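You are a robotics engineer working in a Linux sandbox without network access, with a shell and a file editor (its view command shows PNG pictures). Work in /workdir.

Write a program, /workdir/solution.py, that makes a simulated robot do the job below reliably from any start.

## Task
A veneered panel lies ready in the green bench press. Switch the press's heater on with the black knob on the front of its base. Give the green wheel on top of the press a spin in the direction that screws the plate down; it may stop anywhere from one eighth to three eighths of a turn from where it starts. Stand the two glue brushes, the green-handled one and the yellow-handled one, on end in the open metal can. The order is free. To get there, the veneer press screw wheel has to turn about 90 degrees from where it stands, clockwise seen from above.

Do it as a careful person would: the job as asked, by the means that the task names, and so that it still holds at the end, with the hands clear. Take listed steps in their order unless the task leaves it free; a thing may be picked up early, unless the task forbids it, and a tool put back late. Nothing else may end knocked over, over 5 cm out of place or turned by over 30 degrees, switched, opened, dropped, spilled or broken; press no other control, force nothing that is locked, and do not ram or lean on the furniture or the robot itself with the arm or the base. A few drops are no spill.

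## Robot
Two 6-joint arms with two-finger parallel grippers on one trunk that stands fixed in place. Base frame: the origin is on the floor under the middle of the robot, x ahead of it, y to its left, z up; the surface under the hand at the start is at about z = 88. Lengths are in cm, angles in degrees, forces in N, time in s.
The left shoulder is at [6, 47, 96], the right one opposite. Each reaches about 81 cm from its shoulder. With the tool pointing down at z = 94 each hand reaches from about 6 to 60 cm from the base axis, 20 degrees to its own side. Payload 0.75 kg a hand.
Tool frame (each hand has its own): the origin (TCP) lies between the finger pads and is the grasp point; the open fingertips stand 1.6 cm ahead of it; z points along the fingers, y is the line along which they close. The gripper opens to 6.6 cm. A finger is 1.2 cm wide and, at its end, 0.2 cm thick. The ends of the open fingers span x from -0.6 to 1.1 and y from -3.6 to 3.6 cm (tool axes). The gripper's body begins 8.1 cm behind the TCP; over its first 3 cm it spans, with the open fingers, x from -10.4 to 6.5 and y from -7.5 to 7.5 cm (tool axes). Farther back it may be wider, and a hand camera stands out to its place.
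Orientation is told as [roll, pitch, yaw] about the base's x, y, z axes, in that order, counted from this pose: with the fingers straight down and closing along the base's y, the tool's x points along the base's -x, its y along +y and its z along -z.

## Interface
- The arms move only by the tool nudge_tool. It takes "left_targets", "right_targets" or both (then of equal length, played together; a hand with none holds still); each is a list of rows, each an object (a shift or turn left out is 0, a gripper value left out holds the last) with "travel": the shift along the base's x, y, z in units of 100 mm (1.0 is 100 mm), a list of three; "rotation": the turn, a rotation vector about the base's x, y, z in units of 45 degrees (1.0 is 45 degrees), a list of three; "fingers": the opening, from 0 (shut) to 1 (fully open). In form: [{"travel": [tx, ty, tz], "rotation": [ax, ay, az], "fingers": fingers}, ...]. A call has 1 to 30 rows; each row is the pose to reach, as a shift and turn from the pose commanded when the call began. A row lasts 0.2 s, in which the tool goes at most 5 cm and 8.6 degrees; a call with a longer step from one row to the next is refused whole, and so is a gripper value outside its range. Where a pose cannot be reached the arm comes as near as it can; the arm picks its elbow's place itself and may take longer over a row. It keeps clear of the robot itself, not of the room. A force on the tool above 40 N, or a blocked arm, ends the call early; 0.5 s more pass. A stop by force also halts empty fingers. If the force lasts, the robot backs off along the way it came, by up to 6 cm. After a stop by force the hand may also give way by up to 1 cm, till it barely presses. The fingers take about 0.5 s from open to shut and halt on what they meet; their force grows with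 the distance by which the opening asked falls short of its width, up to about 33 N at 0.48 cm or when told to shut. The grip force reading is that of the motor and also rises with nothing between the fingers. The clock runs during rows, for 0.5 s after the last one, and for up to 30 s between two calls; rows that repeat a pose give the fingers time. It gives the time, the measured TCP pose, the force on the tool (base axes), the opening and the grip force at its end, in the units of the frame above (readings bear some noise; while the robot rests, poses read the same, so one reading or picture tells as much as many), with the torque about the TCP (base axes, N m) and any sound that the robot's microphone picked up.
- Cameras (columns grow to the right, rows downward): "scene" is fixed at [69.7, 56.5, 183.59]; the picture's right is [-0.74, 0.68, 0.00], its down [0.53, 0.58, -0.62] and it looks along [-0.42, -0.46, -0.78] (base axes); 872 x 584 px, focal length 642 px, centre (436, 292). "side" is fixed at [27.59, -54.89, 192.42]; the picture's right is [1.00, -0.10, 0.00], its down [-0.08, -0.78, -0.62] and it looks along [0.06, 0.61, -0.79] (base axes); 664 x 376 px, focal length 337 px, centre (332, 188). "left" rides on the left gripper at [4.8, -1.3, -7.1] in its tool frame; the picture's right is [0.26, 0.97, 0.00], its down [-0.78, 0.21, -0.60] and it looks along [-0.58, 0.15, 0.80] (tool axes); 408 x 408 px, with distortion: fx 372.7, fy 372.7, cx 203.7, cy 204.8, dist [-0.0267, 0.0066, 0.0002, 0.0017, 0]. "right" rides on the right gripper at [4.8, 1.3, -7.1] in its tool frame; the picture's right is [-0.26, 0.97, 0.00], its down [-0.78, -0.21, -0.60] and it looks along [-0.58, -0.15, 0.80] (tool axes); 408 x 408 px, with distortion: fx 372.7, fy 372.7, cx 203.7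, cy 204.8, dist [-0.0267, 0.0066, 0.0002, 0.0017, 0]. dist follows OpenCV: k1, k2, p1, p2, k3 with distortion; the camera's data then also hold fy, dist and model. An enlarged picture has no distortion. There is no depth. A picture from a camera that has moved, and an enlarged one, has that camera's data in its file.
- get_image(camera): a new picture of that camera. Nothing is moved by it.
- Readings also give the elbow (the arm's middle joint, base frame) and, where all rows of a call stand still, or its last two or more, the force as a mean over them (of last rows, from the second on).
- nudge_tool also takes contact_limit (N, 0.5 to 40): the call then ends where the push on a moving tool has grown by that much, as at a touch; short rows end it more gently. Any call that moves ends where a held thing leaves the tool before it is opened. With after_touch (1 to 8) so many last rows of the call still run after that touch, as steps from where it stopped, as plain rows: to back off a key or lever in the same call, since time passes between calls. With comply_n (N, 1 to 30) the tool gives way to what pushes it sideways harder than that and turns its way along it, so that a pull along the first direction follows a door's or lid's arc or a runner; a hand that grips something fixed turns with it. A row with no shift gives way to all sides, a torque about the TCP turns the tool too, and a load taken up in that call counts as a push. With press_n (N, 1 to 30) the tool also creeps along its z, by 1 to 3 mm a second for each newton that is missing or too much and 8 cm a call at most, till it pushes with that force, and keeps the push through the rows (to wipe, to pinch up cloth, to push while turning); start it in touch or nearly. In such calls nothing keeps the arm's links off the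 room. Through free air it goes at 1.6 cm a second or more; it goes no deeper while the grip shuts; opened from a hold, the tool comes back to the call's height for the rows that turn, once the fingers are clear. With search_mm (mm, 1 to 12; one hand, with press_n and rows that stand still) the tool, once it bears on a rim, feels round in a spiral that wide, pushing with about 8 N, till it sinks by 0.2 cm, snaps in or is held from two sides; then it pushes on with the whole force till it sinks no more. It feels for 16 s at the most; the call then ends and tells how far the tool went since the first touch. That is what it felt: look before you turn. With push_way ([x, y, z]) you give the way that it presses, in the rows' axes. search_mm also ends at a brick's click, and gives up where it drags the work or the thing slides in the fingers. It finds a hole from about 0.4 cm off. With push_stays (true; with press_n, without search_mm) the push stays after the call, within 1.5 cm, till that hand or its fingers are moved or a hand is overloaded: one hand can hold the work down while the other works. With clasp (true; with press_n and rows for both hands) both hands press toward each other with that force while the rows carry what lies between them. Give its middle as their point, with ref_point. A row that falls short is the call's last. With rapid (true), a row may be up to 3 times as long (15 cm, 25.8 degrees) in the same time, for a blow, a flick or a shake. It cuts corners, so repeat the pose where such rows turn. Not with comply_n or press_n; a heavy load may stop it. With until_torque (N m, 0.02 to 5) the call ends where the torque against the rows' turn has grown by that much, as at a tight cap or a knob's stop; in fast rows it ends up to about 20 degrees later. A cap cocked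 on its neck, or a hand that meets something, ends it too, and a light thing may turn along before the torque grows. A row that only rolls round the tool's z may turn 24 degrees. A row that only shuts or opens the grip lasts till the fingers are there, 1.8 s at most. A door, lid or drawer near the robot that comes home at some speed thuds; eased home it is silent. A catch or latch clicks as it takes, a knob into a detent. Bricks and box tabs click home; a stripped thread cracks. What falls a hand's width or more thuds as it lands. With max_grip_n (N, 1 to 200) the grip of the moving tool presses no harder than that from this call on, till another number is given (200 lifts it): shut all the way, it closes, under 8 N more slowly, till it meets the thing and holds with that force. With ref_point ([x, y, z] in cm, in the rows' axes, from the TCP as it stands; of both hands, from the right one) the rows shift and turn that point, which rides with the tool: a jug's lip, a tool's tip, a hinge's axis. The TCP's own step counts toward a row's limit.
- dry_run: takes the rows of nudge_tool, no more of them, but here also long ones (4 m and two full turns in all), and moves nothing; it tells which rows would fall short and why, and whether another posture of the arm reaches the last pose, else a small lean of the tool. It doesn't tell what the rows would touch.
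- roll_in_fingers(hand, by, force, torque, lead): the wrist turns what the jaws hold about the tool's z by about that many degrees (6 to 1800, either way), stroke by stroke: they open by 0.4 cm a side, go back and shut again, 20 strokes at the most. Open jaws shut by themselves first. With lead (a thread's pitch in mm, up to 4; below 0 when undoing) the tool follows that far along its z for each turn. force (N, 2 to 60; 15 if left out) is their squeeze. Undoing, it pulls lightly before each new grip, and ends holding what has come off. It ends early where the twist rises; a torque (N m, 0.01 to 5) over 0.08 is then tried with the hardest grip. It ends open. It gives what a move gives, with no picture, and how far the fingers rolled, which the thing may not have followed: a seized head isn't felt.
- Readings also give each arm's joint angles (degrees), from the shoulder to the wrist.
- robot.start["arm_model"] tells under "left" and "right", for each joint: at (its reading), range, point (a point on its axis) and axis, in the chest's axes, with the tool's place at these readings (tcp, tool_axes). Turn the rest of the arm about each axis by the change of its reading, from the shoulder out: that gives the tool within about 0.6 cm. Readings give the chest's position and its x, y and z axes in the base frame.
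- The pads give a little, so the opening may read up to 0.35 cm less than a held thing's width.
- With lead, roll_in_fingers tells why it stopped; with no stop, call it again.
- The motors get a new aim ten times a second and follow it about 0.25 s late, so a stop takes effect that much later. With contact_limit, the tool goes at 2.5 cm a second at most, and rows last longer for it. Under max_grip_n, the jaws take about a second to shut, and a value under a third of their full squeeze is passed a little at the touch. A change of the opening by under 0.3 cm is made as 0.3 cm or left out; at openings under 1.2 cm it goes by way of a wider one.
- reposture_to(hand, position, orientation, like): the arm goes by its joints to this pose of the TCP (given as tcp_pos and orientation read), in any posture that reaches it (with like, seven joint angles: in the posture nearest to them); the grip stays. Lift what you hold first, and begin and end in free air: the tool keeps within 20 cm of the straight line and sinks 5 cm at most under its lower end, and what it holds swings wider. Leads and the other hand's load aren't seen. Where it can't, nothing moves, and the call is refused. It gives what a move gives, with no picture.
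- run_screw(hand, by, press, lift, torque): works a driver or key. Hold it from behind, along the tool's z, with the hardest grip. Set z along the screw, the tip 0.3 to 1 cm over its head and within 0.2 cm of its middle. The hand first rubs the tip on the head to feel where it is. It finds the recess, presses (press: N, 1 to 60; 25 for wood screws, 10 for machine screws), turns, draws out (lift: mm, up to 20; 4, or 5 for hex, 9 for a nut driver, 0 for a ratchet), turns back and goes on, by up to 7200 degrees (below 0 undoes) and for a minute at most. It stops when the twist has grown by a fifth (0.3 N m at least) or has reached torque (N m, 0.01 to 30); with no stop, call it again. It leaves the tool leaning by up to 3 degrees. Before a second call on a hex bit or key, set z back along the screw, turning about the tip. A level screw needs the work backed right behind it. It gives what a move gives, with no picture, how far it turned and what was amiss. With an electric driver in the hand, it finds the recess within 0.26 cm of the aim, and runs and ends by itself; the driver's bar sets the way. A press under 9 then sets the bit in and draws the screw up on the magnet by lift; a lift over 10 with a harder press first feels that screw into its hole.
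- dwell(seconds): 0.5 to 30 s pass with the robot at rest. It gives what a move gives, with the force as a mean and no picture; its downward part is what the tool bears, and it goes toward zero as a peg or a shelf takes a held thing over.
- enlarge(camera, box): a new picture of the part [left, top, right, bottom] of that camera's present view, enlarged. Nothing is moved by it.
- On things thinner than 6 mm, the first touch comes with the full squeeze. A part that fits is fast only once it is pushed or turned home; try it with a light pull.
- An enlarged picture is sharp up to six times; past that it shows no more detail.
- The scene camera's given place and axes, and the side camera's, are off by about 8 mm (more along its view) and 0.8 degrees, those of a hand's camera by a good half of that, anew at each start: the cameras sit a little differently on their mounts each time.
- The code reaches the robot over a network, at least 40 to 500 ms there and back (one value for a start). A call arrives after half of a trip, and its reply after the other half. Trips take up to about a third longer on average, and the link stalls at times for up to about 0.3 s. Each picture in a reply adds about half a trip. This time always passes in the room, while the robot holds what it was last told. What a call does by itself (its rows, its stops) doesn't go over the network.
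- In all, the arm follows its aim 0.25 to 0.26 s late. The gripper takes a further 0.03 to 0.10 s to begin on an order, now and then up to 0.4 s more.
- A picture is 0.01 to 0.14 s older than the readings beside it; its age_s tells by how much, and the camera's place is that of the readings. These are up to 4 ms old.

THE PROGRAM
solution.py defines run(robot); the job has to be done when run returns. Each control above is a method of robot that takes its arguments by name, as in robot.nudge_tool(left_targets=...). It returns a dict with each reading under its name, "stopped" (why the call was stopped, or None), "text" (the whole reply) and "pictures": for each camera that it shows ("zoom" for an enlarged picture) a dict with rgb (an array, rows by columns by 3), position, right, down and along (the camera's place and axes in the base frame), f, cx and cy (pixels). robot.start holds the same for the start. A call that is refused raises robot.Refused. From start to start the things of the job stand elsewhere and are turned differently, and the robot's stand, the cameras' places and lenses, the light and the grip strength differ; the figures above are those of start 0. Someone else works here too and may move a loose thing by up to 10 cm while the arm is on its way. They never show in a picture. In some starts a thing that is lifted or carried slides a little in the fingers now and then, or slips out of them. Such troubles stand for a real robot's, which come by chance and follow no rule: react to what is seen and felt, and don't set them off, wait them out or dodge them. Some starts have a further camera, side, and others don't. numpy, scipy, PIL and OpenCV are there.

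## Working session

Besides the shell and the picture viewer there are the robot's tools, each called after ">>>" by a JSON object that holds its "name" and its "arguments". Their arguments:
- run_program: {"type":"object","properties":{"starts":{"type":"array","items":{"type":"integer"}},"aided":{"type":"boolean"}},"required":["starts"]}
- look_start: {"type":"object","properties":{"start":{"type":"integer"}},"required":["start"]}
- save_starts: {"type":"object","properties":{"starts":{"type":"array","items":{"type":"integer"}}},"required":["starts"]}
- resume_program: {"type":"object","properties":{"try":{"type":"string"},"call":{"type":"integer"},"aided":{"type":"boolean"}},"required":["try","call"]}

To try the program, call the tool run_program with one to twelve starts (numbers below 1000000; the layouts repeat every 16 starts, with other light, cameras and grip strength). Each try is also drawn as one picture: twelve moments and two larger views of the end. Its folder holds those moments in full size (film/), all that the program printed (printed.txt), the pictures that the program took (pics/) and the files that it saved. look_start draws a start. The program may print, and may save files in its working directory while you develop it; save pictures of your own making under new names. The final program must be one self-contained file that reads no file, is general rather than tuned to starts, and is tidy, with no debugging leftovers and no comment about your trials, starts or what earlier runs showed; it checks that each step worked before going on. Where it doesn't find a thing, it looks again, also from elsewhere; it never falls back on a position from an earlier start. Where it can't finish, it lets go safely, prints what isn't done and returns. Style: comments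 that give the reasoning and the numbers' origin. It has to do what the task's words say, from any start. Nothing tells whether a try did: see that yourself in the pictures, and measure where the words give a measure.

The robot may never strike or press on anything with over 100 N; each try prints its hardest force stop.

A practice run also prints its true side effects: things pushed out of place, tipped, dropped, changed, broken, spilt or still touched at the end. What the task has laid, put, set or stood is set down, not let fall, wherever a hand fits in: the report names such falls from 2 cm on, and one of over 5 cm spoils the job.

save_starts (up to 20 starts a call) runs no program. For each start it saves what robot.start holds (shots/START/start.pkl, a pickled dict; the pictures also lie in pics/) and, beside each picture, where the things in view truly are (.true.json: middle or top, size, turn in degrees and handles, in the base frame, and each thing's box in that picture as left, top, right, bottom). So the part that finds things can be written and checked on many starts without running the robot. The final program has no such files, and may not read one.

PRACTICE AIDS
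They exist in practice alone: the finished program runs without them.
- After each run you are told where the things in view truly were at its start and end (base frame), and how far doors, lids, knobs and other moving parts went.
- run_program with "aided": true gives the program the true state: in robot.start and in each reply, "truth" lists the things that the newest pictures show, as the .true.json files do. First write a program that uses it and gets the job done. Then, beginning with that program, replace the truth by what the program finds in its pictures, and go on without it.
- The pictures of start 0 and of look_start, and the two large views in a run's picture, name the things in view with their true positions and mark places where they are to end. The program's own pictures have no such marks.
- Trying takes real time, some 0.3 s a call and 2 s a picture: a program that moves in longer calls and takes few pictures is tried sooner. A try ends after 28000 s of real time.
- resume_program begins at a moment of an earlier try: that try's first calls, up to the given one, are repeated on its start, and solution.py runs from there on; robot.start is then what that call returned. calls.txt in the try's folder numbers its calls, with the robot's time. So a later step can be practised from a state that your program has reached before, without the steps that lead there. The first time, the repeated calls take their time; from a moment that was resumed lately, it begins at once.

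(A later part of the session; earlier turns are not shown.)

```bash
cd /workdir && sed -n 60,400p src/d_job.py
```

```text
            return azimuth, wrap(room.crank_start - azimuth)
    raise Trouble("the wheel's handle is not seen")


def crank_pose(foot, dip, yaw, back=0.0):
    """The nearly level pose with the handle between the pads, or one on the way to that.

    The camera is under the fingers here, so it has to dip more from afar to see the handle.
    """
    axes = tool_axes(yaw, 90 - dip - min(1.3 * back, 30 - dip))
    return foot + (3.8 + 0.25 * back) * EZ - back * heading(yaw) - axes @ [0.3, 0, 0.3], axes


def crank_arc(foot, start, by):
    """Places of the handle's foot as the wheel turns clockwise; the arm trails by 7 degrees."""
    azimuths = start - np.linspace(0, by + 7, CALL_ROWS)
    return foot + CRANK_RADIUS * (heading(azimuths) - heading(start))


def crank_poses(arm, arc, dip, yaw):
    """The poses along an arc, as far as the arm reaches them."""
    poses = [crank_pose(foot, dip, yaw) for foot in arc]
    while len(poses) > 1 and arm.strain(*poses) == np.inf:
        poses.pop()
    return poses


def plan_crank(arm, arc):
    """The tool's dip and yaw that reach the most of an arc with the least strain."""
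    options = []
    for dip in (15, 10, 5):
        for yaw in (-20, -30, -10):
            poses = crank_poses(arm, arc, dip, yaw)
            options.append((arm.strain(*poses) + abs(yaw + 20) / 10 + 0.6 * (len(arc) - len(poses)),
                            dip, yaw))
    cost, dip, yaw = min(options)
    if cost == np.inf:
        raise Trouble("the wheel's handle is out of reach")
    return dip, yaw


def approach_crank(arm, room, expected, dip, yaw):
    """Find the handle from afar, from several places if need be, and come near. Gives its foot."""
    for aside, back in ((0, 13), (0, 17), (5, 15), (-5, 15)):
        guess = expected + aside * heading(yaw + 90)
        arm.travel(crank_pose(guess, dip, yaw, back), room, FULLY_OPEN)
        far = find_crank(arm.look(), guess, 4.5)
        if far is not None:
            break
    else:
        raise Trouble("the hand does not see the wheel's handle")
    far = far - 0.6 * heading(yaw) + 0.3 * EZ  # from afar, blur makes it seem smaller and farther
    arm.go(crank_pose(far, dip, yaw, 5.5), rest=1)
    # Here the hand's error is nearly that of the grip, but the rim may hide the handle's foot.
    near = find_crank(arm.look(), far, 2.4)
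    return near if near is not None and abs((near - far) @ heading(yaw)) < 1.2 else far


def crank_stroke(arm, room, start, by):
    """Take the handle lightly, so that it can turn in the fingers, and lead it clockwise."""
    expected = room.wheel + CRANK_RADIUS * heading(start)
    dip, yaw = plan_crank(arm, crank_arc(expected, start, by))
    foot = approach_crank(arm, room, expected, dip, yaw)
    poses = crank_poses(arm, crank_arc(foot, start, by), dip, yaw)
    if arm.follow([shifted(poses[0], 0.4 * EZ)], step=1.5):  # the arm sags by that much
        arm.set_fingers(0, max_grip_n=10)
        if 1.0 < arm.opening < 2.5:  # the handle is 1.8 cm thick
            arm.follow(poses[1:])
        arm.set_fingers(FULLY_OPEN, max_grip_n=200)
    # Upward first, for the roots of the open fingers could catch inside the wheel's rim.
    arm.follow([shifted(arm.pose, 3.5 * EZ - 3.0 * heading(yaw))], step=1.0)
    arm.go(crank_pose(arm.pose[0] - 4 * EZ, dip, yaw, 12), step=2.0)


def turn_wheel(arm, room):
    azimuth, turned = wheel_state(arm, room)
    if turned < 62:
        crank_stroke(arm, room, azimuth, 90 - turned)
        azimuth, turned = wheel_state(arm, room)
    # The task allows 45 to 135 degrees; the rest is left for the error of the two measurements.
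    if not 62 <= turned < 125:
        raise Trouble(f"it has turned by {turned:.0f} degrees")


# ---------------------------------------------------------------------------------- the knob

def knob_pose(plate, axes, angle, back=0.0, up=0.0):
    """The pads on the sides of the knob's bar, when its pointer stands at that angle.

    The fingers come steeply from above, which keeps the hand's body off the bench, and the
    whole hand swings about the knob's axis. Steeper than this, the grip's motor would touch the
    platen; flatter, the wrist would pass through straight, where the arm sticks.
    """
    tool = axes @ turn(EX * angle) @ tool_axes(0, 36)
    return plate - (KNOB_FRONT - 0.85 + back) * axes[:, 0] + up * EZ - tool @ (PAD - 0.1 * EZ), tool


def see_knob(arm, plate, axes):
    picture = arm.look()
    seen = find_plate(picture, plate, axes)
    if seen is None:
        raise Trouble("the knob's plate is not seen")
    return seen[0], seen[1], pointer_angle(picture, *seen)


def approach_knob(arm, room):
    """Find the plate from afar, from several places if need be."""
    expected = at_height(room.wheel, WHEEL_Z) + KNOB_FROM_WHEEL
    for aside, back, up in [(0, 8, 5), (0, 12, 8)] + [(aside, 11, 7) for aside in (6, -6, 12, -12)]:
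        guess = expected + aside * EY
        arm.travel(knob_pose(guess, np.eye(3), 0, back, up), room, FULLY_OPEN)
        seen = find_plate(arm.look(), guess, np.eye(3))
        if seen is not None:
            return seen
    raise Trouble("the heater's knob is not seen")


def twist_knob(arm, plate, axes, start):
    """Grip the bar at its present angle and turn it to its stop."""
    # The hand's error changes by over a centimetre as it swings, so the plate's place is taken
    # at three angles, and the turn follows a parabola through these.
    angles, places = (KNOB_ON, 0.0, -KNOB_ON), []
    for angle in angles:
        arm.go(knob_pose(plate, axes, angle, 3.5, 1.2))
        plate, axes, _ = see_knob(arm, plate, axes)
        places.append(plate)
    parabola = np.polyfit(angles, places, 2)

    def drift(angle):
        return np.array([angle ** 2 - start ** 2, angle - start, 0]) @ parabola

    plate = plate - drift(-KNOB_ON)
    arm.go(knob_pose(plate, axes, start, 3.5, 1.2), knob_pose(plate, axes, start, 1.5, 0.3),
           opening=4.6)
    plate, axes, _ = see_knob(arm, plate, axes)
    for _ in range(4):
        arm.follow([knob_pose(plate, axes, start)], step=0.7, rest=1)
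        plate, axes, _ = see_knob(arm, plate, axes)
        if np.linalg.norm(arm.pose[0] - knob_pose(plate, axes, start)[0]) < 0.3:
            break
    arm.set_fingers(0)
    if 0.5 < arm.opening < 1.5:  # the bar is 1 cm thick
        arm.follow([knob_pose(plate + drift(angle), axes, angle)
                    for angle in np.linspace(start, KNOB_ON + 1, 30)[1:]], rest=1)
    arm.set_fingers(3.3)
    place, tool = arm.pose
    arm.follow([(place - 3.5 * axes[:, 0] + 1.2 * EZ, tool)])
    return plate + drift(0.0), axes


def switch_heater(arm, room):
    plate, axes = approach_knob(arm, room)
    for attempt in range(5):
        arm.go(knob_pose(plate, axes, 0, 4.5, 2), opening=FULLY_OPEN)
        plate, axes, pointer = see_knob(arm, plate, axes)
        if pointer is None:
            raise Trouble("the knob's pointer is not seen")
        if pointer > KNOB_ON - 6:
            arm.go(knob_pose(plate, axes, 0, 10, 10))
            return
        if attempt < 4:
            plate, axes = twist_knob(arm, plate, axes, max(pointer, -KNOB_ON))
    raise Trouble("the knob does not stay on")
```

```bash
cd /workdir && rm -rf src_048 && cp -r src src_048 && md5sum solution.py final.py && awk 'length>100' solution.py | wc -l
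```

```text
37daf091f2de7d37263dc8feed31083e  solution.py
37daf091f2de7d37263dc8feed31083e  final.py
0
```

>>> {"name": "run_program", "arguments": {"starts": [168,169,170,171,172,173,174,175]}}

```text
start 168: the program ran to its end; ended at 265 s after 146 calls; force stops 0; side effects: none; picture: runs/048_start168/film.png
truly, at the start (base frame, cm): veneer press heater switch middle [56.8, 36.0, 91.6], turned to -0.0 degrees (shut 0.0, open 90.0); veneer press screw wheel middle [72.7, 23.0, 122.3], turned to 0.0 degrees (shut 0.0, open 1800.0); glue brush middle [48.0, -24.6, 88.6], turned -180.0 degrees; boiler can middle [43.8, -14.6, 93.5], turned -80.0 degrees; hide glue brush middle [58.3, -36.9, 88.6], turned -93.0 degrees; glue rag middle [45.3, -44.7, 88.3], its own corners [[36.9, -52.5, 88.4], [52.6, -53.0, 88.3], [53.4, -37.3, 88.3], [37.7, -36.8, 88.4]], 100% lying open
truly, at the end (base frame, cm): veneer press heater switch middle [56.8, 36.0, 91.6], turned to 90.0 degrees (shut 0.0, open 90.0); veneer press screw wheel middle [73.0, 23.3, 122.3], turned to 91.0 degrees (shut 0.0, open 1800.0); glue brush middle [38.9, -15.3, 98.0], turned -169.0 degrees; boiler can middle [43.1, -14.6, 93.5], turned -79.0 degrees; hide glue brush middle [47.5, -13.8, 98.1], turned 11.0 degrees; glue rag middle [45.3, -44.7, 88.3], its own corners [[36.9, -52.5, 88.4], [52.6, -53.0, 88.3], [53.4, -37.3, 88.3], [37.7, -36.8, 88.4]], 100% lying open
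truly, parts that move: veneer press heater switch turns from 0 (shut) to 90 (open) degrees: -0 at the start, -0 to 90 on the way, 90 at the end; veneer press screw wheel turns from 0 (shut) to 1800 (open) degrees: 0 at the start, 0 to 91 on the way, 91 at the end; veneer press platen slides from 0 (shut) to 40 (open) mm: 0 at the start, 0 to 2 on the way, 2 at the end; glide drawer slides from 0 (shut) to 306 (open) mm: 0 at the start, 0 to 0 on the way, 0 at the end; brad tacker trigger slides from 0 (shut) to 4 (open) mm: -0 at the start, -0 to -0 on the way, -0 at the end; brad tacker safety nose slides from 0 (shut) to 4 (open) mm: -0 at the start, -0 to -0 on the way, -0 at the end; clamp cupboard door turns from 0 (shut) to 100 (open) degrees: 0 at the start, 0 to 0 on the way, 0 at the end; palm sander pad turns from 0 (shut) to 360 (open) degrees: -0 at the start, -0 to -0 on the way, -0 at the end
Trouble in standing the green brush in the can: it does not lie where it was seen
The whole job is done.

start 169: the program ran to its end; ended at 220 s after 134 calls; force stops 0; side effects: none; picture: runs/048_start169/film.png
truly, at the start (base frame, cm): veneer press heater switch middle [56.8, 36.0, 91.6], turned to -0.0 degrees (shut 0.0, open 90.0); veneer press screw wheel middle [72.7, 23.0, 122.3], turned to 0.0 degrees (shut 0.0, open 1800.0); glue brush middle [55.5, -14.4, 88.6], turned -85.0 degrees; boiler can middle [41.1, -9.3, 93.5], turned -1.0 degrees; hide glue brush middle [45.0, -32.6, 88.6], turned 177.0 degrees; glue rag middle [45.3, -44.7, 88.3], its own corners [[36.9, -52.5, 88.4], [52.6, -53.0, 88.3], [53.4, -37.3, 88.3], [37.7, -36.8, 88.4]], 100% lying open
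truly, at the end (base frame, cm): veneer press heater switch middle [56.8, 36.0, 91.6], turned to 90.0 degrees (shut 0.0, open 90.0); veneer press screw wheel middle [73.0, 23.3, 122.3], turned to 87.7 degrees (shut 0.0, open 1800.0); glue brush middle [36.7, -11.5, 98.0], turned -154.0 degrees; boiler can middle [40.7, -9.8, 93.5], turned -6.0 degrees; hide glue brush middle [45.2, -10.3, 98.1], turned 0.0 degrees; glue rag middle [45.3, -44.7, 88.3], its own corners [[36.9, -52.5, 88.4], [52.6, -53.0, 88.3], [53.4, -37.3, 88.3], [37.7, -36.8, 88.4]], 100% lying open
truly, parts that move: veneer press heater switch turns from 0 (shut) to 90 (open) degrees: -0 at the start, -0 to 90 on the way, 90 at the end; veneer press screw wheel turns from 0 (shut) to 1800 (open) degrees: 0 at the start, 0 to 87.7 on the way, 87.7 at the end; veneer press platen slides from 0 (shut) to 40 (open) mm: 0 at the start, 0 to 1.9 on the way, 1.9 at the end; brad tacker trigger slides from 0 (shut) to 4 (open) mm: -0 at the start, -0 to -0 on the way, -0 at the end; brad tacker safety nose slides from 0 (shut) to 4 (open) mm: -0 at the start, -0 to -0 on the way, -0 at the end
The whole job is done.

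start 170: the program ran to its end; ended at 279 s after 157 calls; force stops 0; side effects: none; picture: runs/048_start170/film.png
truly, at the start (base frame, cm): veneer press heater switch middle [56.8, 36.0, 91.6], turned to -0.0 degrees (shut 0.0, open 90.0); veneer press screw wheel middle [72.7, 23.0, 122.3], turned to 0.0 degrees (shut 0.0, open 1800.0); glue brush middle [44.3, -16.8, 88.6], turned -95.0 degrees; boiler can middle [53.8, -11.4, 93.5], turned 92.0 degrees; hide glue brush middle [44.7, -30.1, 88.6], turned -2.0 degrees; glue rag middle [45.3, -44.7, 88.3], its own corners [[36.9, -52.5, 88.4], [52.6, -53.0, 88.3], [53.4, -37.3, 88.3], [37.7, -36.8, 88.4]], 100% lying open
truly, at the end (base frame, cm): veneer press heater switch middle [56.8, 36.0, 91.6], turned to 90.0 degrees (shut 0.0, open 90.0); veneer press screw wheel middle [73.0, 23.3, 122.3], turned to 87.4 degrees (shut 0.0, open 1800.0); glue brush middle [51.0, -5.8, 98.1], turned 123.0 degrees; boiler can middle [52.7, -9.8, 93.5], turned 96.0 degrees; hide glue brush middle [48.4, -9.6, 97.9], turned 12.0 degrees; glue rag middle [45.3, -44.7, 88.3], its own corners [[36.9, -52.5, 88.4], [52.6, -53.0, 88.3], [53.4, -37.3, 88.3], [37.7, -36.8, 88.4]], 100% lying open
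truly, parts that move: veneer press heater switch turns from 0 (shut) to 90 (open) degrees: -0 at the start, -0 to 90 on the way, 90 at the end; veneer press screw wheel turns from 0 (shut) to 1800 (open) degrees: 0 at the start, 0 to 87.4 on the way, 87.4 at the end; veneer press platen slides from 0 (shut) to 40 (open) mm: 0 at the start, 0 to 1.9 on the way, 1.9 at the end; brad tacker trigger slides from 0 (shut) to 4 (open) mm: -0 at the start, -0 to -0 on the way, -0 at the end; brad tacker safety nose slides from 0 (shut) to 4 (open) mm: -0 at the start, -0 to -0 on the way, -0 at the end; clamp cupboard door turns from 0 (shut) to 100 (open) degrees: 0 at the start, 0 to 0 on the way, 0 at the end
Trouble in standing the green brush in the can: it does not lie where it was seen
The whole job is done.

start 171: the program ran to its end; ended at 194 s after 130 calls; force stops 0; side effects: none; picture: runs/048_start171/film.png
truly, at the start (base frame, cm): veneer press heater switch middle [51.8, 41.0, 91.6], turned to -0.0 degrees (shut 0.0, open 90.0); veneer press screw wheel middle [67.7, 28.0, 122.3], turned to 0.0 degrees (shut 0.0, open 1800.0); glue brush middle [34.2, -14.5, 88.6], turned 98.0 degrees; boiler can middle [43.5, 5.3, 93.5], turned 55.0 degrees; hide glue brush middle [58.1, -20.4, 88.6], turned -168.0 degrees; glue rag middle [40.3, -39.7, 88.3], its own corners [[31.9, -47.5, 88.4], [47.6, -48.0, 88.3], [48.4, -32.3, 88.3], [32.7, -31.8, 88.4]], 100% lying open; brad tacker trigger middle [65.8, -62.0, 104.3], slid to -0.0 (shut 0.0, open 0.4); sander battery middle [46.0, -83.0, 101.0], turned -90.0 degrees; veneer press platen middle [68.0, 28.0, 103.2], slid to 0.0 (shut 0.0, open 4.0); brad tacker safety nose middle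 [62.6, -62.0, 89.1], slid to -0.0 (shut 0.0, open 0.4)
truly, at the end (base frame, cm): veneer press heater switch middle [51.8, 41.0, 91.6], turned to 90.0 degrees (shut 0.0, open 90.0); veneer press screw wheel middle [68.0, 28.3, 122.3], turned to 88.4 degrees (shut 0.0, open 1800.0); glue brush middle [39.9, 9.3, 98.1], turned -26.0 degrees; boiler can middle [43.1, 6.4, 93.5], turned 64.0 degrees; hide glue brush middle [47.4, 5.8, 98.0], turned -23.0 degrees; glue rag middle [40.3, -39.7, 88.3], its own corners [[31.9, -47.5, 88.4], [47.6, -48.0, 88.3], [48.4, -32.3, 88.3], [32.7, -31.8, 88.4]], 100% lying open; brad tacker trigger middle [65.8, -62.0, 104.3], slid to -0.0 (shut 0.0, open 0.4); sander battery middle [46.0, -83.0, 101.0], turned -90.0 degrees; veneer press platen middle [68.0, 28.0, 103.0], slid to 0.2 (shut 0.0, open 4.0)
truly, parts that move: veneer press heater switch turns from 0 (shut) to 90 (open) degrees: -0 at the start, -0 to 90 on the way, 90 at the end; veneer press screw wheel turns from 0 (shut) to 1800 (open) degrees: 0 at the start, 0 to 88.4 on the way, 88.4 at the end; brad tacker trigger slides from 0 (shut) to 4 (open) mm: -0 at the start, -0 to -0 on the way, -0 at the end; veneer press platen slides from 0 (shut) to 40 (open) mm: 0 at the start, 0 to 2 on the way, 2 at the end; brad tacker safety nose slides from 0 (shut) to 4 (open) mm: -0 at the start, -0 to -0 on the way, -0 at the end; knob drawer slides from 0 (shut) to 306 (open) mm: 0 at the start, 0 to 0 on the way, 0 at the end; glide drawer slides from 0 (shut) to 306 (open) mm: 0 at the start, 0 to 0 on the way, 0 at the end; clamp cupboard door turns from 0 (shut) to 100 (open) degrees: 0 at the start, 0 to 0 on the way, 0 at the end
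The whole job is done.

start 172: the program ran to its end; ended at 207 s after 132 calls; force stops 0; side effects: none; picture: runs/048_start172/film.png
truly, at the start (base frame, cm): veneer press heater switch middle [51.8, 36.0, 91.6], turned to -0.0 degrees (shut 0.0, open 90.0); veneer press screw wheel middle [67.7, 23.0, 122.3], turned to 0.0 degrees (shut 0.0, open 1800.0); glue brush middle [55.2, -31.2, 88.6], turned -83.0 degrees; boiler can middle [39.5, -9.6, 93.5], turned -180.0 degrees; hide glue brush middle [41.5, -24.9, 88.6], turned 174.0 degrees; glue rag middle [40.3, -44.7, 88.3], its own corners [[31.9, -52.5, 88.4], [47.6, -53.0, 88.3], [48.4, -37.3, 88.3], [32.7, -36.8, 88.4]], 100% lying open; brad tacker trigger middle [65.8, -67.0, 104.3], slid to -0.0 (shut 0.0, open 0.4)
truly, at the end (base frame, cm): veneer press heater switch middle [51.8, 36.0, 91.6], turned to 90.0 degrees (shut 0.0, open 90.0); veneer press screw wheel middle [68.0, 23.3, 122.3], turned to 91.2 degrees (shut 0.0, open 1800.0); glue brush middle [42.2, -7.4, 98.0], turned 54.0 degrees; boiler can middle [38.5, -9.9, 93.5], turned -178.0 degrees; hide glue brush middle [34.4, -11.3, 98.1], turned -176.0 degrees; glue rag middle [40.3, -44.7, 88.3], its own corners [[31.9, -52.5, 88.4], [47.6, -53.0, 88.3], [48.4, -37.3, 88.3], [32.7, -36.8, 88.4]], 100% lying open; brad tacker trigger middle [65.8, -67.0, 104.3], slid to -0.0 (shut 0.0, open 0.4)
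truly, parts that move: veneer press heater switch turns from 0 (shut) to 90 (open) degrees: -0 at the start, -0 to 90 on the way, 90 at the end; veneer press screw wheel turns from 0 (shut) to 1800 (open) degrees: 0 at the start, 0 to 91.2 on the way, 91.2 at the end; brad tacker trigger slides from 0 (shut) to 4 (open) mm: -0 at the start, -0 to -0 on the way, -0 at the end; veneer press platen slides from 0 (shut) to 40 (open) mm: 0 at the start, 0 to 2 on the way, 2 at the end; glide drawer slides from 0 (shut) to 306 (open) mm: 0 at the start, 0 to 0 on the way, 0 at the end; brad tacker safety nose slides from 0 (shut) to 4 (open) mm: -0 at the start, -0 to -0 on the way, -0 at the end; tacker battery release key slides from 0 (shut) to 4 (open) mm: -0 at the start, -0 to -0 on the way, -0 at the end; sander battery release key slides from 0 (shut) to 4 (open) mm: -0 at the start, -0 to -0 on the way, -0 at the end
The whole job is done.

start 173: the program ran to its end; ended at 250 s after 149 calls; force stops 0; side effects: none; picture: runs/048_start173/film.png
truly, at the start (base frame, cm): veneer press heater switch middle [56.8, 36.0, 91.6], turned to -0.0 degrees (shut 0.0, open 90.0); veneer press screw wheel middle [72.7, 23.0, 122.3], turned to 0.0 degrees (shut 0.0, open 1800.0); glue brush middle [43.7, -18.7, 88.6], turned 180.0 degrees; boiler can middle [43.0, -3.7, 93.5], turned 53.0 degrees; hide glue brush middle [60.2, -37.7, 88.6], turned -86.0 degrees; glue rag middle [45.3, -44.7, 88.3], its own corners [[36.9, -52.5, 88.4], [52.6, -53.0, 88.3], [53.4, -37.3, 88.3], [37.7, -36.8, 88.4]], 100% lying open
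truly, at the end (base frame, cm): veneer press heater switch middle [56.8, 36.0, 91.6], turned to 90.0 degrees (shut 0.0, open 90.0); veneer press screw wheel middle [73.0, 23.3, 122.3], turned to 82.3 degrees (shut 0.0, open 1800.0); glue brush middle [38.7, -5.4, 98.1], turned -162.0 degrees; boiler can middle [42.8, -3.6, 93.5], turned 57.0 degrees; hide glue brush middle [47.1, -4.3, 98.1], turned -11.0 degrees; glue rag middle [45.3, -44.7, 88.3], its own corners [[36.9, -52.5, 88.4], [52.6, -53.0, 88.3], [53.4, -37.3, 88.3], [37.7, -36.8, 88.4]], 100% lying open
truly, parts that move: veneer press heater switch turns from 0 (shut) to 90 (open) degrees: -0 at the start, -0 to 90 on the way, 90 at the end; veneer press screw wheel turns from 0 (shut) to 1800 (open) degrees: 0 at the start, 0 to 82.3 on the way, 82.3 at the end; veneer press platen slides from 0 (shut) to 40 (open) mm: 0 at the start, 0 to 1.8 on the way, 1.8 at the end; brad tacker trigger slides from 0 (shut) to 4 (open) mm: -0 at the start, -0 to -0 on the way, -0 at the end; brad tacker safety nose slides from 0 (shut) to 4 (open) mm: -0 at the start, -0 to -0 on the way, -0 at the end; tacker battery release key slides from 0 (shut) to 4 (open) mm: -0 at the start, -0 to -0 on the way, -0 at the end; palm sander pad turns from 0 (shut) to 360 (open) degrees: -0 at the start, -0 to -0 on the way, -0 at the end
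Trouble in standing the green brush in the can: it does not lie where it was seen
The whole job is done.

start 174: the program ran to its end; ended at 213 s after 132 calls; force stops 0; side effects: none; picture: runs/048_start174/film.png
truly, at the start (base frame, cm): veneer press heater switch middle [46.8, 36.0, 91.6], turned to -0.0 degrees (shut 0.0, open 90.0); veneer press screw wheel middle [62.7, 23.0, 122.3], turned to 0.0 degrees (shut 0.0, open 1800.0); glue brush middle [33.1, -20.4, 88.6], turned 5.0 degrees; boiler can middle [37.7, 4.4, 93.5], turned -142.0 degrees; hide glue brush middle [46.6, -26.5, 88.6], turned -177.0 degrees; glue rag middle [35.3, -44.7, 88.3], its own corners [[26.9, -52.5, 88.4], [42.6, -53.0, 88.3], [43.4, -37.3, 88.3], [27.7, -36.8, 88.4]], 100% lying open; brad tacker trigger middle [60.8, -67.0, 104.3], slid to -0.0 (shut 0.0, open 0.4); veneer press platen middle [63.0, 23.0, 103.2], slid to 0.0 (shut 0.0, open 4.0); brad tacker safety nose middle [57.6, -67.0, 89.1], slid to -0.0 (shut 0.0, open 0.4); tack cloth middle [36.2, 73.3, 80.3], its own corners [[28.6, 63.9, 80.4], [45.2, 65.7, 80.4], [43.6, 82.3, 80.3], [27.0, 80.5, 80.4]], 100% lying open; laid-up veneer panel middle [63.0, 23.0, 97.4], turned 0.0 degrees; sander battery middle [41.0, -88.0, 101.0], turned -90.0 degrees
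truly, at the end (base frame, cm): veneer press heater switch middle [46.8, 36.0, 91.6], turned to 90.0 degrees (shut 0.0, open 90.0); veneer press screw wheel middle [63.0, 23.3, 122.3], turned to 89.3 degrees (shut 0.0, open 1800.0); glue brush middle [32.7, 3.5, 98.0], turned 9.0 degrees; boiler can middle [36.9, 4.4, 93.5], turned -138.0 degrees; hide glue brush middle [41.4, 4.8, 98.1], turned 1.0 degrees; glue rag middle [35.3, -44.7, 88.3], its own corners [[26.9, -52.5, 88.4], [42.6, -53.0, 88.3], [43.4, -37.3, 88.3], [27.7, -36.8, 88.4]], 100% lying open; brad tacker trigger middle [60.8, -67.0, 104.3], slid to -0.0 (shut 0.0, open 0.4); veneer press platen middle [63.0, 23.0, 103.0], slid to 0.2 (shut 0.0, open 4.0); brad tacker safety nose middle [57.6, -67.0, 89.1], slid to -0.0 (shut 0.0, open 0.4); laid-up veneer panel middle [63.0, 23.0, 97.4], turned 0.0 degrees
truly, parts that move: veneer press heater switch turns from 0 (shut) to 90 (open) degrees: -0 at the start, -0 to 90 on the way, 90 at the end; veneer press screw wheel turns from 0 (shut) to 1800 (open) degrees: 0 at the start, 0 to 89.3 on the way, 89.3 at the end; brad tacker trigger slides from 0 (shut) to 4 (open) mm: -0 at the start, -0 to -0 on the way, -0 at the end; veneer press platen slides from 0 (shut) to 40 (open) mm: 0 at the start, 0 to 2 on the way, 2 at the end; brad tacker safety nose slides from 0 (shut) to 4 (open) mm: -0 at the start, -0 to -0 on the way, -0 at the end; knob drawer slides from 0 (shut) to 306 (open) mm: 0 at the start, 0 to 0 on the way, 0 at the end; glide drawer slides from 0 (shut) to 306 (open) mm: 0 at the start, 0 to 0 on the way, 0 at the end; clamp cupboard door turns from 0 (shut) to 100 (open) degrees: 0 at the start, 0 to 0 on the way, 0 at the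 end
The whole job is done.

start 175: the program ran to its end; ended at 251 s after 130 calls; force stops 0; side effects: none; picture: runs/048_start175/film.png
truly, at the start (base frame, cm): veneer press heater switch middle [46.8, 31.0, 91.6], turned to -0.0 degrees (shut 0.0, open 90.0); veneer press screw wheel middle [62.7, 18.0, 122.3], turned to 0.0 degrees (shut 0.0, open 1800.0); glue brush middle [31.6, -23.4, 88.6], turned -161.0 degrees; boiler can middle [34.0, -9.9, 93.5], turned 109.0 degrees; hide glue brush middle [37.2, -33.6, 88.6], turned 11.0 degrees; glue rag middle [35.3, -49.7, 88.3], its own corners [[26.9, -57.5, 88.4], [42.6, -58.0, 88.3], [43.4, -42.3, 88.3], [27.7, -41.8, 88.4]], 100% lying open; brad tacker trigger middle [60.8, -72.0, 104.3], slid to -0.0 (shut 0.0, open 0.4); tack cloth middle [36.2, 68.3, 80.3], its own corners [[28.6, 58.9, 80.4], [45.2, 60.7, 80.4], [43.6, 77.3, 80.3], [27.0, 75.5, 80.4]], 100% lying open
truly, at the end (base frame, cm): veneer press heater switch middle [46.8, 31.0, 91.6], turned to 89.9 degrees (shut 0.0, open 90.0); veneer press screw wheel middle [63.0, 18.3, 122.3], turned to 92.4 degrees (shut 0.0, open 1800.0); glue brush middle [35.7, -7.3, 98.0], turned 40.0 degrees; boiler can middle [32.3, -10.1, 93.5], turned 115.0 degrees; hide glue brush middle [28.2, -11.5, 98.0], turned 19.0 degrees; glue rag middle [35.3, -49.7, 88.3], its own corners [[26.9, -57.5, 88.4], [42.6, -58.0, 88.3], [43.4, -42.3, 88.3], [27.7, -41.8, 88.4]], 100% lying open; brad tacker trigger middle [60.8, -72.0, 104.3], slid to -0.0 (shut 0.0, open 0.4); tack cloth middle [36.2, 68.3, 80.3], its own corners [[28.6, 58.9, 80.4], [45.2, 60.7, 80.4], [43.6, 77.3, 80.3], [27.0, 75.5, 80.4]], 100% lying open
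truly, parts that move: veneer press heater switch turns from 0 (shut) to 90 (open) degrees: -0 at the start, -0 to 89.9 on the way, 89.9 at the end; veneer press screw wheel turns from 0 (shut) to 1800 (open) degrees: 0 at the start, 0 to 92.4 on the way, 92.4 at the end; brad tacker trigger slides from 0 (shut) to 4 (open) mm: -0 at the start, -0 to -0 on the way, -0 at the end; veneer press platen slides from 0 (shut) to 40 (open) mm: 0 at the start, 0 to 2.1 on the way, 2.1 at the end; brad tacker safety nose slides from 0 (shut) to 4 (open) mm: -0 at the start, -0 to -0 on the way, -0 at the end
The whole job is done.
```

>>> {"name": "run_program", "arguments": {"starts": [208,209,210,211,212,213,214,215]}}

```text
start 208: the program ran to its end; ended at 272 s after 151 calls; force stops 0; side effects: none; picture: runs/049_start208/film.png
truly, at the start (base frame, cm): veneer press heater switch middle [46.8, 36.0, 91.6], turned to -0.0 degrees (shut 0.0, open 90.0); veneer press screw wheel middle [62.7, 23.0, 122.3], turned to 0.0 degrees (shut 0.0, open 1800.0); glue brush middle [33.9, -11.6, 88.6], turned 105.0 degrees; boiler can middle [45.0, -8.0, 93.5], turned 0.0 degrees; hide glue brush middle [35.7, -27.2, 88.6], turned 7.0 degrees; glue rag middle [35.3, -44.7, 88.3], its own corners [[26.9, -52.5, 88.4], [42.6, -53.0, 88.3], [43.4, -37.3, 88.3], [27.7, -36.8, 88.4]], 100% lying open; brad tacker trigger middle [60.8, -67.0, 104.3], slid to -0.0 (shut 0.0, open 0.4); veneer press platen middle [63.0, 23.0, 103.2], slid to 0.0 (shut 0.0, open 4.0); brad tacker safety nose middle [57.6, -67.0, 89.1], slid to -0.0 (shut 0.0, open 0.4); tack cloth middle [36.2, 73.3, 80.3], its own corners [[28.6, 63.9, 80.4], [45.2, 65.7, 80.4], [43.6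, 82.3, 80.3], [27.0, 80.5, 80.4]], 100% lying open
truly, at the end (base frame, cm): veneer press heater switch middle [46.8, 36.0, 91.6], turned to 90.0 degrees (shut 0.0, open 90.0); veneer press screw wheel middle [63.0, 23.3, 122.3], turned to 85.7 degrees (shut 0.0, open 1800.0); glue brush middle [41.4, -9.0, 97.9], turned 16.0 degrees; boiler can middle [45.6, -8.5, 93.5], turned 5.0 degrees; hide glue brush middle [49.8, -9.7, 98.2], turned 156.0 degrees; glue rag middle [35.3, -44.7, 88.3], its own corners [[26.9, -52.5, 88.4], [42.6, -53.0, 88.3], [43.4, -37.3, 88.3], [27.7, -36.8, 88.4]], 100% lying open; brad tacker trigger middle [60.8, -67.0, 104.3], slid to -0.0 (shut 0.0, open 0.4); veneer press platen middle [63.0, 23.0, 103.0], slid to 0.19 (shut 0.0, open 4.0); brad tacker safety nose middle [57.6, -67.0, 89.1], slid to -0.0 (shut 0.0, open 0.4); laid-up veneer panel middle [63.0, 23.0, 97.4], turned 0.0 degrees
truly, parts that move: veneer press heater switch turns from 0 (shut) to 90 (open) degrees: -0 at the start, -0 to 90 on the way, 90 at the end; veneer press screw wheel turns from 0 (shut) to 1800 (open) degrees: 0 at the start, 0 to 85.7 on the way, 85.7 at the end; brad tacker trigger slides from 0 (shut) to 4 (open) mm: -0 at the start, -0 to -0 on the way, -0 at the end; veneer press platen slides from 0 (shut) to 40 (open) mm: 0 at the start, 0 to 1.9 on the way, 1.9 at the end; brad tacker safety nose slides from 0 (shut) to 4 (open) mm: -0 at the start, -0 to -0 on the way, -0 at the end
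Trouble in standing the green brush in the can: it does not lie where it was seen
The whole job is done.

start 209: the program ran to its end; ended at 253 s after 129 calls; force stops 0; side effects: none; picture: runs/049_start209/film.png
truly, at the start (base frame, cm): veneer press heater switch middle [56.8, 36.0, 91.6], turned to -0.0 degrees (shut 0.0, open 90.0); veneer press screw wheel middle [72.7, 23.0, 122.3], turned to 0.0 degrees (shut 0.0, open 1800.0); glue brush middle [46.8, -18.6, 88.6], turned 13.0 degrees; boiler can middle [48.0, 0.4, 93.5], turned -1.0 degrees; hide glue brush middle [52.8, -30.4, 88.6], turned 178.0 degrees; glue rag middle [45.3, -44.7, 88.3], its own corners [[36.9, -52.5, 88.4], [52.6, -53.0, 88.3], [53.4, -37.3, 88.3], [37.7, -36.8, 88.4]], 100% lying open
truly, at the end (base frame, cm): veneer press heater switch middle [56.8, 36.0, 91.6], turned to 88.7 degrees (shut 0.0, open 90.0); veneer press screw wheel middle [73.0, 23.3, 122.3], turned to 82.1 degrees (shut 0.0, open 1800.0); glue brush middle [45.0, -1.2, 96.7], turned 71.0 degrees; boiler can middle [48.0, 0.4, 93.5], turned -1.0 degrees; hide glue brush middle [48.4, 4.6, 98.1], turned 88.0 degrees; glue rag middle [45.3, -44.7, 88.3], its own corners [[36.9, -52.5, 88.4], [52.6, -53.0, 88.3], [53.4, -37.3, 88.3], [37.7, -36.8, 88.4]], 100% lying open
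truly, parts that move: veneer press heater switch turns from 0 (shut) to 90 (open) degrees: -0 at the start, -0 to 88.8 on the way, 88.7 at the end; veneer press screw wheel turns from 0 (shut) to 1800 (open) degrees: 0 at the start, 0 to 82.1 on the way, 82.1 at the end; veneer press platen slides from 0 (shut) to 40 (open) mm: 0 at the start, 0 to 1.8 on the way, 1.8 at the end; knob drawer slides from 0 (shut) to 306 (open) mm: 0 at the start, 0 to 0 on the way, 0 at the end; glide drawer slides from 0 (shut) to 306 (open) mm: 0 at the start, 0 to 0 on the way, 0 at the end; clamp cupboard door turns from 0 (shut) to 100 (open) degrees: 0 at the start, 0 to 0 on the way, 0 at the end; brad tacker safety nose slides from 0 (shut) to 4 (open) mm: -0 at the start, -0 to -0 on the way, -0 at the end; brad tacker trigger slides from 0 (shut) to 4 (open) mm: -0 at the start, -0 to -0 on the way, -0 at the end
The whole job is done.

start 210: the program ran to its end; ended at 261 s after 145 calls; force stops 0; side effects: none; picture: runs/049_start210/film.png
truly, at the start (base frame, cm): veneer press heater switch middle [56.8, 36.0, 91.6], turned to -0.0 degrees (shut 0.0, open 90.0); veneer press screw wheel middle [72.7, 23.0, 122.3], turned to 0.0 degrees (shut 0.0, open 1800.0); glue brush middle [49.5, -16.2, 88.6], turned 153.0 degrees; boiler can middle [47.4, -0.9, 93.5], turned -84.0 degrees; hide glue brush middle [53.1, -27.0, 88.6], turned 178.0 degrees; glue rag middle [45.3, -44.7, 88.3], its own corners [[36.9, -52.5, 88.4], [52.6, -53.0, 88.3], [53.4, -37.3, 88.3], [37.7, -36.8, 88.4]], 100% lying open
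truly, at the end (base frame, cm): veneer press heater switch middle [56.8, 36.0, 91.6], turned to 90.0 degrees (shut 0.0, open 90.0); veneer press screw wheel middle [73.0, 23.3, 122.3], turned to 84.1 degrees (shut 0.0, open 1800.0); glue brush middle [43.4, -0.5, 98.0], turned -163.0 degrees; boiler can middle [47.7, -1.1, 93.5], turned -81.0 degrees; hide glue brush middle [48.9, -2.8, 96.1], turned -67.0 degrees; glue rag middle [45.3, -44.7, 88.3], its own corners [[36.9, -52.5, 88.4], [52.6, -53.0, 88.3], [53.4, -37.3, 88.3], [37.7, -36.8, 88.4]], 100% lying open
truly, parts that move: veneer press heater switch turns from 0 (shut) to 90 (open) degrees: -0 at the start, -0 to 90 on the way, 90 at the end; veneer press screw wheel turns from 0 (shut) to 1800 (open) degrees: 0 at the start, 0 to 84.1 on the way, 84.1 at the end; veneer press platen slides from 0 (shut) to 40 (open) mm: 0 at the start, 0 to 1.9 on the way, 1.9 at the end
Trouble in standing the green brush in the can: it does not lie where it was seen
The whole job is done.

start 211: the program ran to its end; ended at 200 s after 133 calls; force stops 0; side effects: none; picture: runs/049_start211/film.png
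truly, at the start (base frame, cm): veneer press heater switch middle [46.8, 36.0, 91.6], turned to -0.0 degrees (shut 0.0, open 90.0); veneer press screw wheel middle [62.7, 23.0, 122.3], turned to 0.0 degrees (shut 0.0, open 1800.0); glue brush middle [36.0, -22.6, 88.6], turned 10.0 degrees; boiler can middle [33.8, -4.3, 93.5], turned 84.0 degrees; hide glue brush middle [45.5, -28.5, 88.6], turned 3.0 degrees; glue rag middle [35.3, -44.7, 88.3], its own corners [[26.9, -52.5, 88.4], [42.6, -53.0, 88.3], [43.4, -37.3, 88.3], [27.7, -36.8, 88.4]], 100% lying open; brad tacker trigger middle [60.8, -67.0, 104.3], slid to -0.0 (shut 0.0, open 0.4); veneer press platen middle [63.0, 23.0, 103.2], slid to 0.0 (shut 0.0, open 4.0); brad tacker safety nose middle [57.6, -67.0, 89.1], slid to -0.0 (shut 0.0, open 0.4); tack cloth middle [36.2, 73.3, 80.3], its own corners [[28.6, 63.9, 80.4], [45.2, 65.7, 80.4], [43.6, 82.3, 80.3], [27.0, 80.5, 80.4]], 100% lying open; laid-up veneer panel middle [63.0, 23.0, 97.4], turned 0.0 degrees
truly, at the end (base frame, cm): veneer press heater switch middle [46.8, 36.0, 91.6], turned to 90.0 degrees (shut 0.0, open 90.0); veneer press screw wheel middle [63.0, 23.3, 122.3], turned to 88.6 degrees (shut 0.0, open 1800.0); glue brush middle [29.4, -7.4, 98.0], turned 21.0 degrees; boiler can middle [33.3, -5.2, 93.5], turned 75.0 degrees; hide glue brush middle [37.6, -5.2, 98.1], turned -167.0 degrees; glue rag middle [35.3, -44.7, 88.3], its own corners [[26.9, -52.5, 88.4], [42.6, -53.0, 88.3], [43.4, -37.3, 88.3], [27.7, -36.8, 88.4]], 100% lying open; brad tacker trigger middle [60.8, -67.0, 104.3], slid to -0.0 (shut 0.0, open 0.4); veneer press platen middle [63.0, 23.0, 103.0], slid to 0.2 (shut 0.0, open 4.0); brad tacker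 safety nose middle [57.6, -67.0, 89.1], slid to -0.0 (shut 0.0, open 0.4)
truly, parts that move: veneer press heater switch turns from 0 (shut) to 90 (open) degrees: -0 at the start, -0 to 90 on the way, 90 at the end; veneer press screw wheel turns from 0 (shut) to 1800 (open) degrees: 0 at the start, 0 to 88.6 on the way, 88.6 at the end; brad tacker trigger slides from 0 (shut) to 4 (open) mm: -0 at the start, -0 to -0 on the way, -0 at the end; veneer press platen slides from 0 (shut) to 40 (open) mm: 0 at the start, 0 to 2 on the way, 2 at the end; brad tacker safety nose slides from 0 (shut) to 4 (open) mm: -0 at the start, -0 to -0 on the way, -0 at the end; knob drawer slides from 0 (shut) to 306 (open) mm: 0 at the start, 0 to 0 on the way, 0 at the end; glide drawer slides from 0 (shut) to 306 (open) mm: 0 at the start, 0 to 0 on the way, 0 at the end; clamp cupboard door turns from 0 (shut) to 100 (open) degrees: 0 at the start, 0 to 0 on the way, 0 at the end
The whole job is done.

start 212: the program ran to its end; ended at 220 s after 133 calls; force stops 0; side effects: none; picture: runs/049_start212/film.png
truly, at the start (base frame, cm): veneer press heater switch middle [46.8, 36.0, 91.6], turned to -0.0 degrees (shut 0.0, open 90.0); veneer press screw wheel middle [62.7, 23.0, 122.3], turned to 0.0 degrees (shut 0.0, open 1800.0); glue brush middle [45.3, -19.0, 88.6], turned 0.0 degrees; boiler can middle [35.7, -8.0, 93.5], turned 169.0 degrees; hide glue brush middle [38.7, -24.4, 88.6], turned 171.0 degrees; glue rag middle [35.3, -44.7, 88.3], its own corners [[26.9, -52.5, 88.4], [42.6, -53.0, 88.3], [43.4, -37.3, 88.3], [27.7, -36.8, 88.4]], 100% lying open; brad tacker trigger middle [60.8, -67.0, 104.3], slid to -0.0 (shut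 0.0, open 0.4); veneer press platen middle [63.0, 23.0, 103.2], slid to 0.0 (shut 0.0, open 4.0); brad tacker safety nose middle [57.6, -67.0, 89.1], slid to -0.0 (shut 0.0, open 0.4); tack cloth middle [36.2, 73.3, 80.3], its own corners [[28.6, 63.9, 80.4], [45.2, 65.7, 80.4], [43.6, 82.3, 80.3], [27.0, 80.5, 80.4]], 100% lying open; sander battery middle [41.0, -88.0, 101.0], turned -90.0 degrees
truly, at the end (base frame, cm): veneer press heater switch middle [46.8, 36.0, 91.6], turned to 89.2 degrees (shut 0.0, open 90.0); veneer press screw wheel middle [63.0, 23.3, 122.3], turned to 88.9 degrees (shut 0.0, open 1800.0); glue brush middle [36.8, -3.7, 98.0], turned 26.0 degrees; boiler can middle [34.6, -7.5, 93.5], turned 167.0 degrees; hide glue brush middle [30.4, -7.8, 98.0], turned -149.0 degrees; glue rag middle [35.3, -44.7, 88.3], its own corners [[26.9, -52.5, 88.4], [42.6, -53.0, 88.3], [43.4, -37.3, 88.3], [27.7, -36.8, 88.4]], 100% lying open; brad tacker trigger middle [60.8, -67.0, 104.3], slid to -0.0 (shut 0.0, open 0.4); veneer press platen middle [63.0, 23.0, 103.0], slid to 0.2 (shut 0.0, open 4.0); brad tacker safety nose middle [57.6, -67.0, 89.1], slid to -0.0 (shut 0.0, open 0.4); laid-up veneer panel middle [63.0, 23.0, 97.4], turned 0.0 degrees; sander battery middle [41.0, -88.0, 101.0], turned -90.0 degrees
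truly, parts that move: veneer press heater switch turns from 0 (shut) to 90 (open) degrees: -0 at the start, -0 to 89.2 on the way, 89.2 at the end; veneer press screw wheel turns from 0 (shut) to 1800 (open) degrees: 0 at the start, 0 to 88.9 on the way, 88.9 at the end; brad tacker trigger slides from 0 (shut) to 4 (open) mm: -0 at the start, -0 to -0 on the way, -0 at the end; veneer press platen slides from 0 (shut) to 40 (open) mm: 0 at the start, 0 to 2 on the way, 2 at the end; brad tacker safety nose slides from 0 (shut) to 4 (open) mm: -0 at the start, -0 to -0 on the way, -0 at the end
The whole job is done.

start 213: the program ran to its end; ended at 248 s after 133 calls; force stops 0; side effects: none; picture: runs/049_start213/film.png
truly, at the start (base frame, cm): veneer press heater switch middle [51.8, 41.0, 91.6], turned to -0.0 degrees (shut 0.0, open 90.0); veneer press screw wheel middle [67.7, 28.0, 122.3], turned to 0.0 degrees (shut 0.0, open 1800.0); glue brush middle [45.0, -15.2, 88.6], turned -28.0 degrees; boiler can middle [43.2, 2.0, 93.5], turned -173.0 degrees; hide glue brush middle [52.2, -32.2, 88.6], turned -93.0 degrees; glue rag middle [40.3, -39.7, 88.3], its own corners [[31.9, -47.5, 88.4], [47.6, -48.0, 88.3], [48.4, -32.3, 88.3], [32.7, -31.8, 88.4]], 100% lying open; brad tacker trigger middle [65.8, -62.0, 104.3], slid to -0.0 (shut 0.0, open 0.4); sander battery middle [46.0, -83.0, 101.0], turned -90.0 degrees; veneer press platen middle [68.0, 28.0, 103.2], slid to 0.0 (shut 0.0, open 4.0); brad tacker safety nose middle [62.6, -62.0, 89.1], slid to -0.0 (shut 0.0, open 0.4)
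truly, at the end (base frame, cm): veneer press heater switch middle [51.8, 41.0, 91.6], turned to 89.4 degrees (shut 0.0, open 90.0); veneer press screw wheel middle [68.0, 28.3, 122.3], turned to 89.3 degrees (shut 0.0, open 1800.0); glue brush middle [38.9, 1.7, 98.1], turned 10.0 degrees; boiler can middle [43.3, 2.0, 93.5], turned -174.0 degrees; hide glue brush middle [47.7, 2.1, 98.1], turned -25.0 degrees; glue rag middle [40.3, -39.7, 88.3], its own corners [[31.9, -47.5, 88.4], [47.6, -48.0, 88.3], [48.4, -32.3, 88.3], [32.7, -31.8, 88.4]], 100% lying open; brad tacker trigger middle [65.8, -62.0, 104.3], slid to -0.0 (shut 0.0, open 0.4); sander battery middle [46.0, -83.0, 101.0], turned -90.0 degrees; veneer press platen middle [68.0, 28.0, 103.0], slid to 0.2 (shut 0.0, open 4.0)
truly, parts that move: veneer press heater switch turns from 0 (shut) to 90 (open) degrees: -0 at the start, -0 to 89.4 on the way, 89.4 at the end; veneer press screw wheel turns from 0 (shut) to 1800 (open) degrees: 0 at the start, 0 to 89.3 on the way, 89.3 at the end; brad tacker trigger slides from 0 (shut) to 4 (open) mm: -0 at the start, -0 to -0 on the way, -0 at the end; veneer press platen slides from 0 (shut) to 40 (open) mm: 0 at the start, 0 to 2 on the way, 2 at the end; brad tacker safety nose slides from 0 (shut) to 4 (open) mm: -0 at the start, -0 to -0 on the way, -0 at the end; palm sander pad turns from 0 (shut) to 360 (open) degrees: -0 at the start, -0 to -0 on the way, -0 at the end
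The whole job is done.

start 214: the program ran to its end; ended at 230 s after 128 calls; force stops 0; side effects: none; picture: runs/049_start214/film.png
truly, at the start (base frame, cm): veneer press heater switch middle [51.8, 31.0, 91.6], turned to -0.0 degrees (shut 0.0, open 90.0); veneer press screw wheel middle [67.7, 18.0, 122.3], turned to 0.0 degrees (shut 0.0, open 1800.0); glue brush middle [50.3, -24.0, 88.6], turned 0.0 degrees; boiler can middle [47.8, -13.3, 93.5], turned 0.0 degrees; hide glue brush middle [41.7, -32.8, 88.6], turned 160.0 degrees; glue rag middle [40.3, -49.7, 88.3], its own corners [[31.9, -57.5, 88.4], [47.6, -58.0, 88.3], [48.4, -42.3, 88.3], [32.7, -41.8, 88.4]], 100% lying open; tack cloth middle [41.2, 68.3, 80.3], its own corners [[33.6, 58.9, 80.4], [50.2, 60.7, 80.4], [48.6, 77.3, 80.3], [32.0, 75.5, 80.4]], 100% lying open
truly, at the end (base frame, cm): veneer press heater switch middle [51.8, 31.0, 91.6], turned to 90.0 degrees (shut 0.0, open 90.0); veneer press screw wheel middle [68.0, 18.3, 122.3], turned to 91.8 degrees (shut 0.0, open 1800.0); glue brush middle [43.9, -10.6, 98.1], turned -24.0 degrees; boiler can middle [47.5, -12.9, 93.5], turned 2.0 degrees; hide glue brush middle [52.0, -12.9, 98.0], turned -7.0 degrees; glue rag middle [40.3, -49.7, 88.3], its own corners [[31.9, -57.5, 88.4], [47.6, -58.0, 88.3], [48.4, -42.3, 88.3], [32.7, -41.8, 88.4]], 100% lying open; tack cloth middle [41.2, 68.3, 80.3], its own corners [[33.6, 58.9, 80.4], [50.2, 60.7, 80.4], [48.6, 77.3, 80.3], [32.0, 75.5, 80.4]], 100% lying open
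truly, parts that move: veneer press heater switch turns from 0 (shut) to 90 (open) degrees: -0 at the start, -0 to 90 on the way, 90 at the end; veneer press screw wheel turns from 0 (shut) to 1800 (open) degrees: 0 at the start, 0 to 91.8 on the way, 91.8 at the end; veneer press platen slides from 0 (shut) to 40 (open) mm: 0 at the start, 0 to 2 on the way, 2 at the end
The whole job is done.

start 215: the program ran to its end; ended at 230 s after 148 calls; force stops 1, the hardest at 40 N; side effects: none; picture: runs/049_start215/film.png
truly, at the start (base frame, cm): veneer press heater switch middle [56.8, 36.0, 91.6], turned to -0.0 degrees (shut 0.0, open 90.0); veneer press screw wheel middle [72.7, 23.0, 122.3], turned to 0.0 degrees (shut 0.0, open 1800.0); glue brush middle [55.3, -19.0, 88.6], turned 0.0 degrees; boiler can middle [42.8, -1.7, 93.5], turned 55.0 degrees; hide glue brush middle [58.7, -28.1, 88.6], turned -169.0 degrees; glue rag middle [45.3, -44.7, 88.3], its own corners [[36.9, -52.5, 88.4], [52.6, -53.0, 88.3], [53.4, -37.3, 88.3], [37.7, -36.8, 88.4]], 100% lying open
truly, at the end (base frame, cm): veneer press heater switch middle [56.8, 36.0, 91.6], turned to 89.5 degrees (shut 0.0, open 90.0); veneer press screw wheel middle [72.9, 23.3, 122.3], turned to 75.6 degrees (shut 0.0, open 1800.0); glue brush middle [39.8, -3.3, 98.1], turned 8.0 degrees; boiler can middle [44.0, -1.8, 93.5], turned 54.0 degrees; hide glue brush middle [48.3, -3.0, 98.1], turned -18.0 degrees; glue rag middle [45.3, -44.7, 88.3], its own corners [[36.9, -52.5, 88.4], [52.6, -53.0, 88.3], [53.4, -37.3, 88.3], [37.7, -36.8, 88.4]], 100% lying open
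truly, parts that move: veneer press heater switch turns from 0 (shut) to 90 (open) degrees: -0 at the start, -0 to 89.5 on the way, 89.5 at the end; veneer press screw wheel turns from 0 (shut) to 1800 (open) degrees: 0 at the start, 0 to 75.6 on the way, 75.6 at the end; veneer press platen slides from 0 (shut) to 40 (open) mm: 0 at the start, 0 to 1.7 on the way, 1.7 at the end
Trouble in turning the wheel: it has turned by 46 degrees
The whole job is done.
```

```bash
cd /workdir && sed -n 1,45p runs/049_start215/calls.txt | cut -c1-260; ls runs/049_start215 runs/049_start215/pics | head -60
```

```text
1 0.2 s get_image
2 0.4 s get_image
3 1.0 s get_image
4 1.1 s get_image
5 4.4 s nudge_tool
6 4.5 s get_image
7 6.1 s nudge_tool
8 6.2 s get_image
9 8.0 s nudge_tool
10 13.0 s nudge_tool
11 18.5 s nudge_tool
12 20.1 s nudge_tool
13 21.8 s nudge_tool
14 23.8 s nudge_tool
15 26.8 s nudge_tool
16 26.9 s get_image
17 27.0 s get_image
18 28.7 s nudge_tool
19 30.4 s nudge_tool
20 31.7 s nudge_tool
21 31.8 s get_image
22 31.9 s get_image
23 35.3 s nudge_tool
24 35.4 s get_image
25 36.8 s nudge_tool
26 36.9 s get_image
27 38.3 s nudge_tool
28 42.9 s nudge_tool
29 49.8 s nudge_tool
30 51.4 s nudge_tool
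31 53.0 s nudge_tool
32 55.0 s nudge_tool
33 58.1 s nudge_tool
34 58.2 s get_image
35 58.4 s get_image
36 61.5 s nudge_tool
37 61.6 s get_image
38 62.8 s nudge_tool
39 62.9 s get_image
40 64.7 s nudge_tool
41 64.8 s get_image
42 66.7 s nudge_tool
43 66.7 s get_image
44 68.8 s nudge_tool
45 68.8 s get_image
runs/049_start215:
calls.txt
film
film.png
pics
printed.txt
solution.py

runs/049_start215/pics:
000_left.json
000_left.png
000_right.json
000_right.png
000_scene.json
000_scene.png
000_side.json
000_side.png
001_scene.json
001_scene.png
002_side.json
002_side.png
003_scene.json
003_scene.png
004_side.json
004_side.png
006_left.json
006_left.png
009_left.json
009_left.png
020_scene.json
020_scene.png
021_side.json
021_side.png
025_scene.json
025_scene.png
026_side.json
026_side.png
028_left.json
028_left.png
031_left.json
031_left.png
042_scene.json
042_scene.png
043_side.json
043_side.png
045_left.json
045_left.png
047_left.json
047_left.png
050_left.json
050_left.png
052_left.json
052_left.png
054_left.json
054_left.png
057_left.json
057_left.png
059_left.json
059_left.png
066_left.json
```

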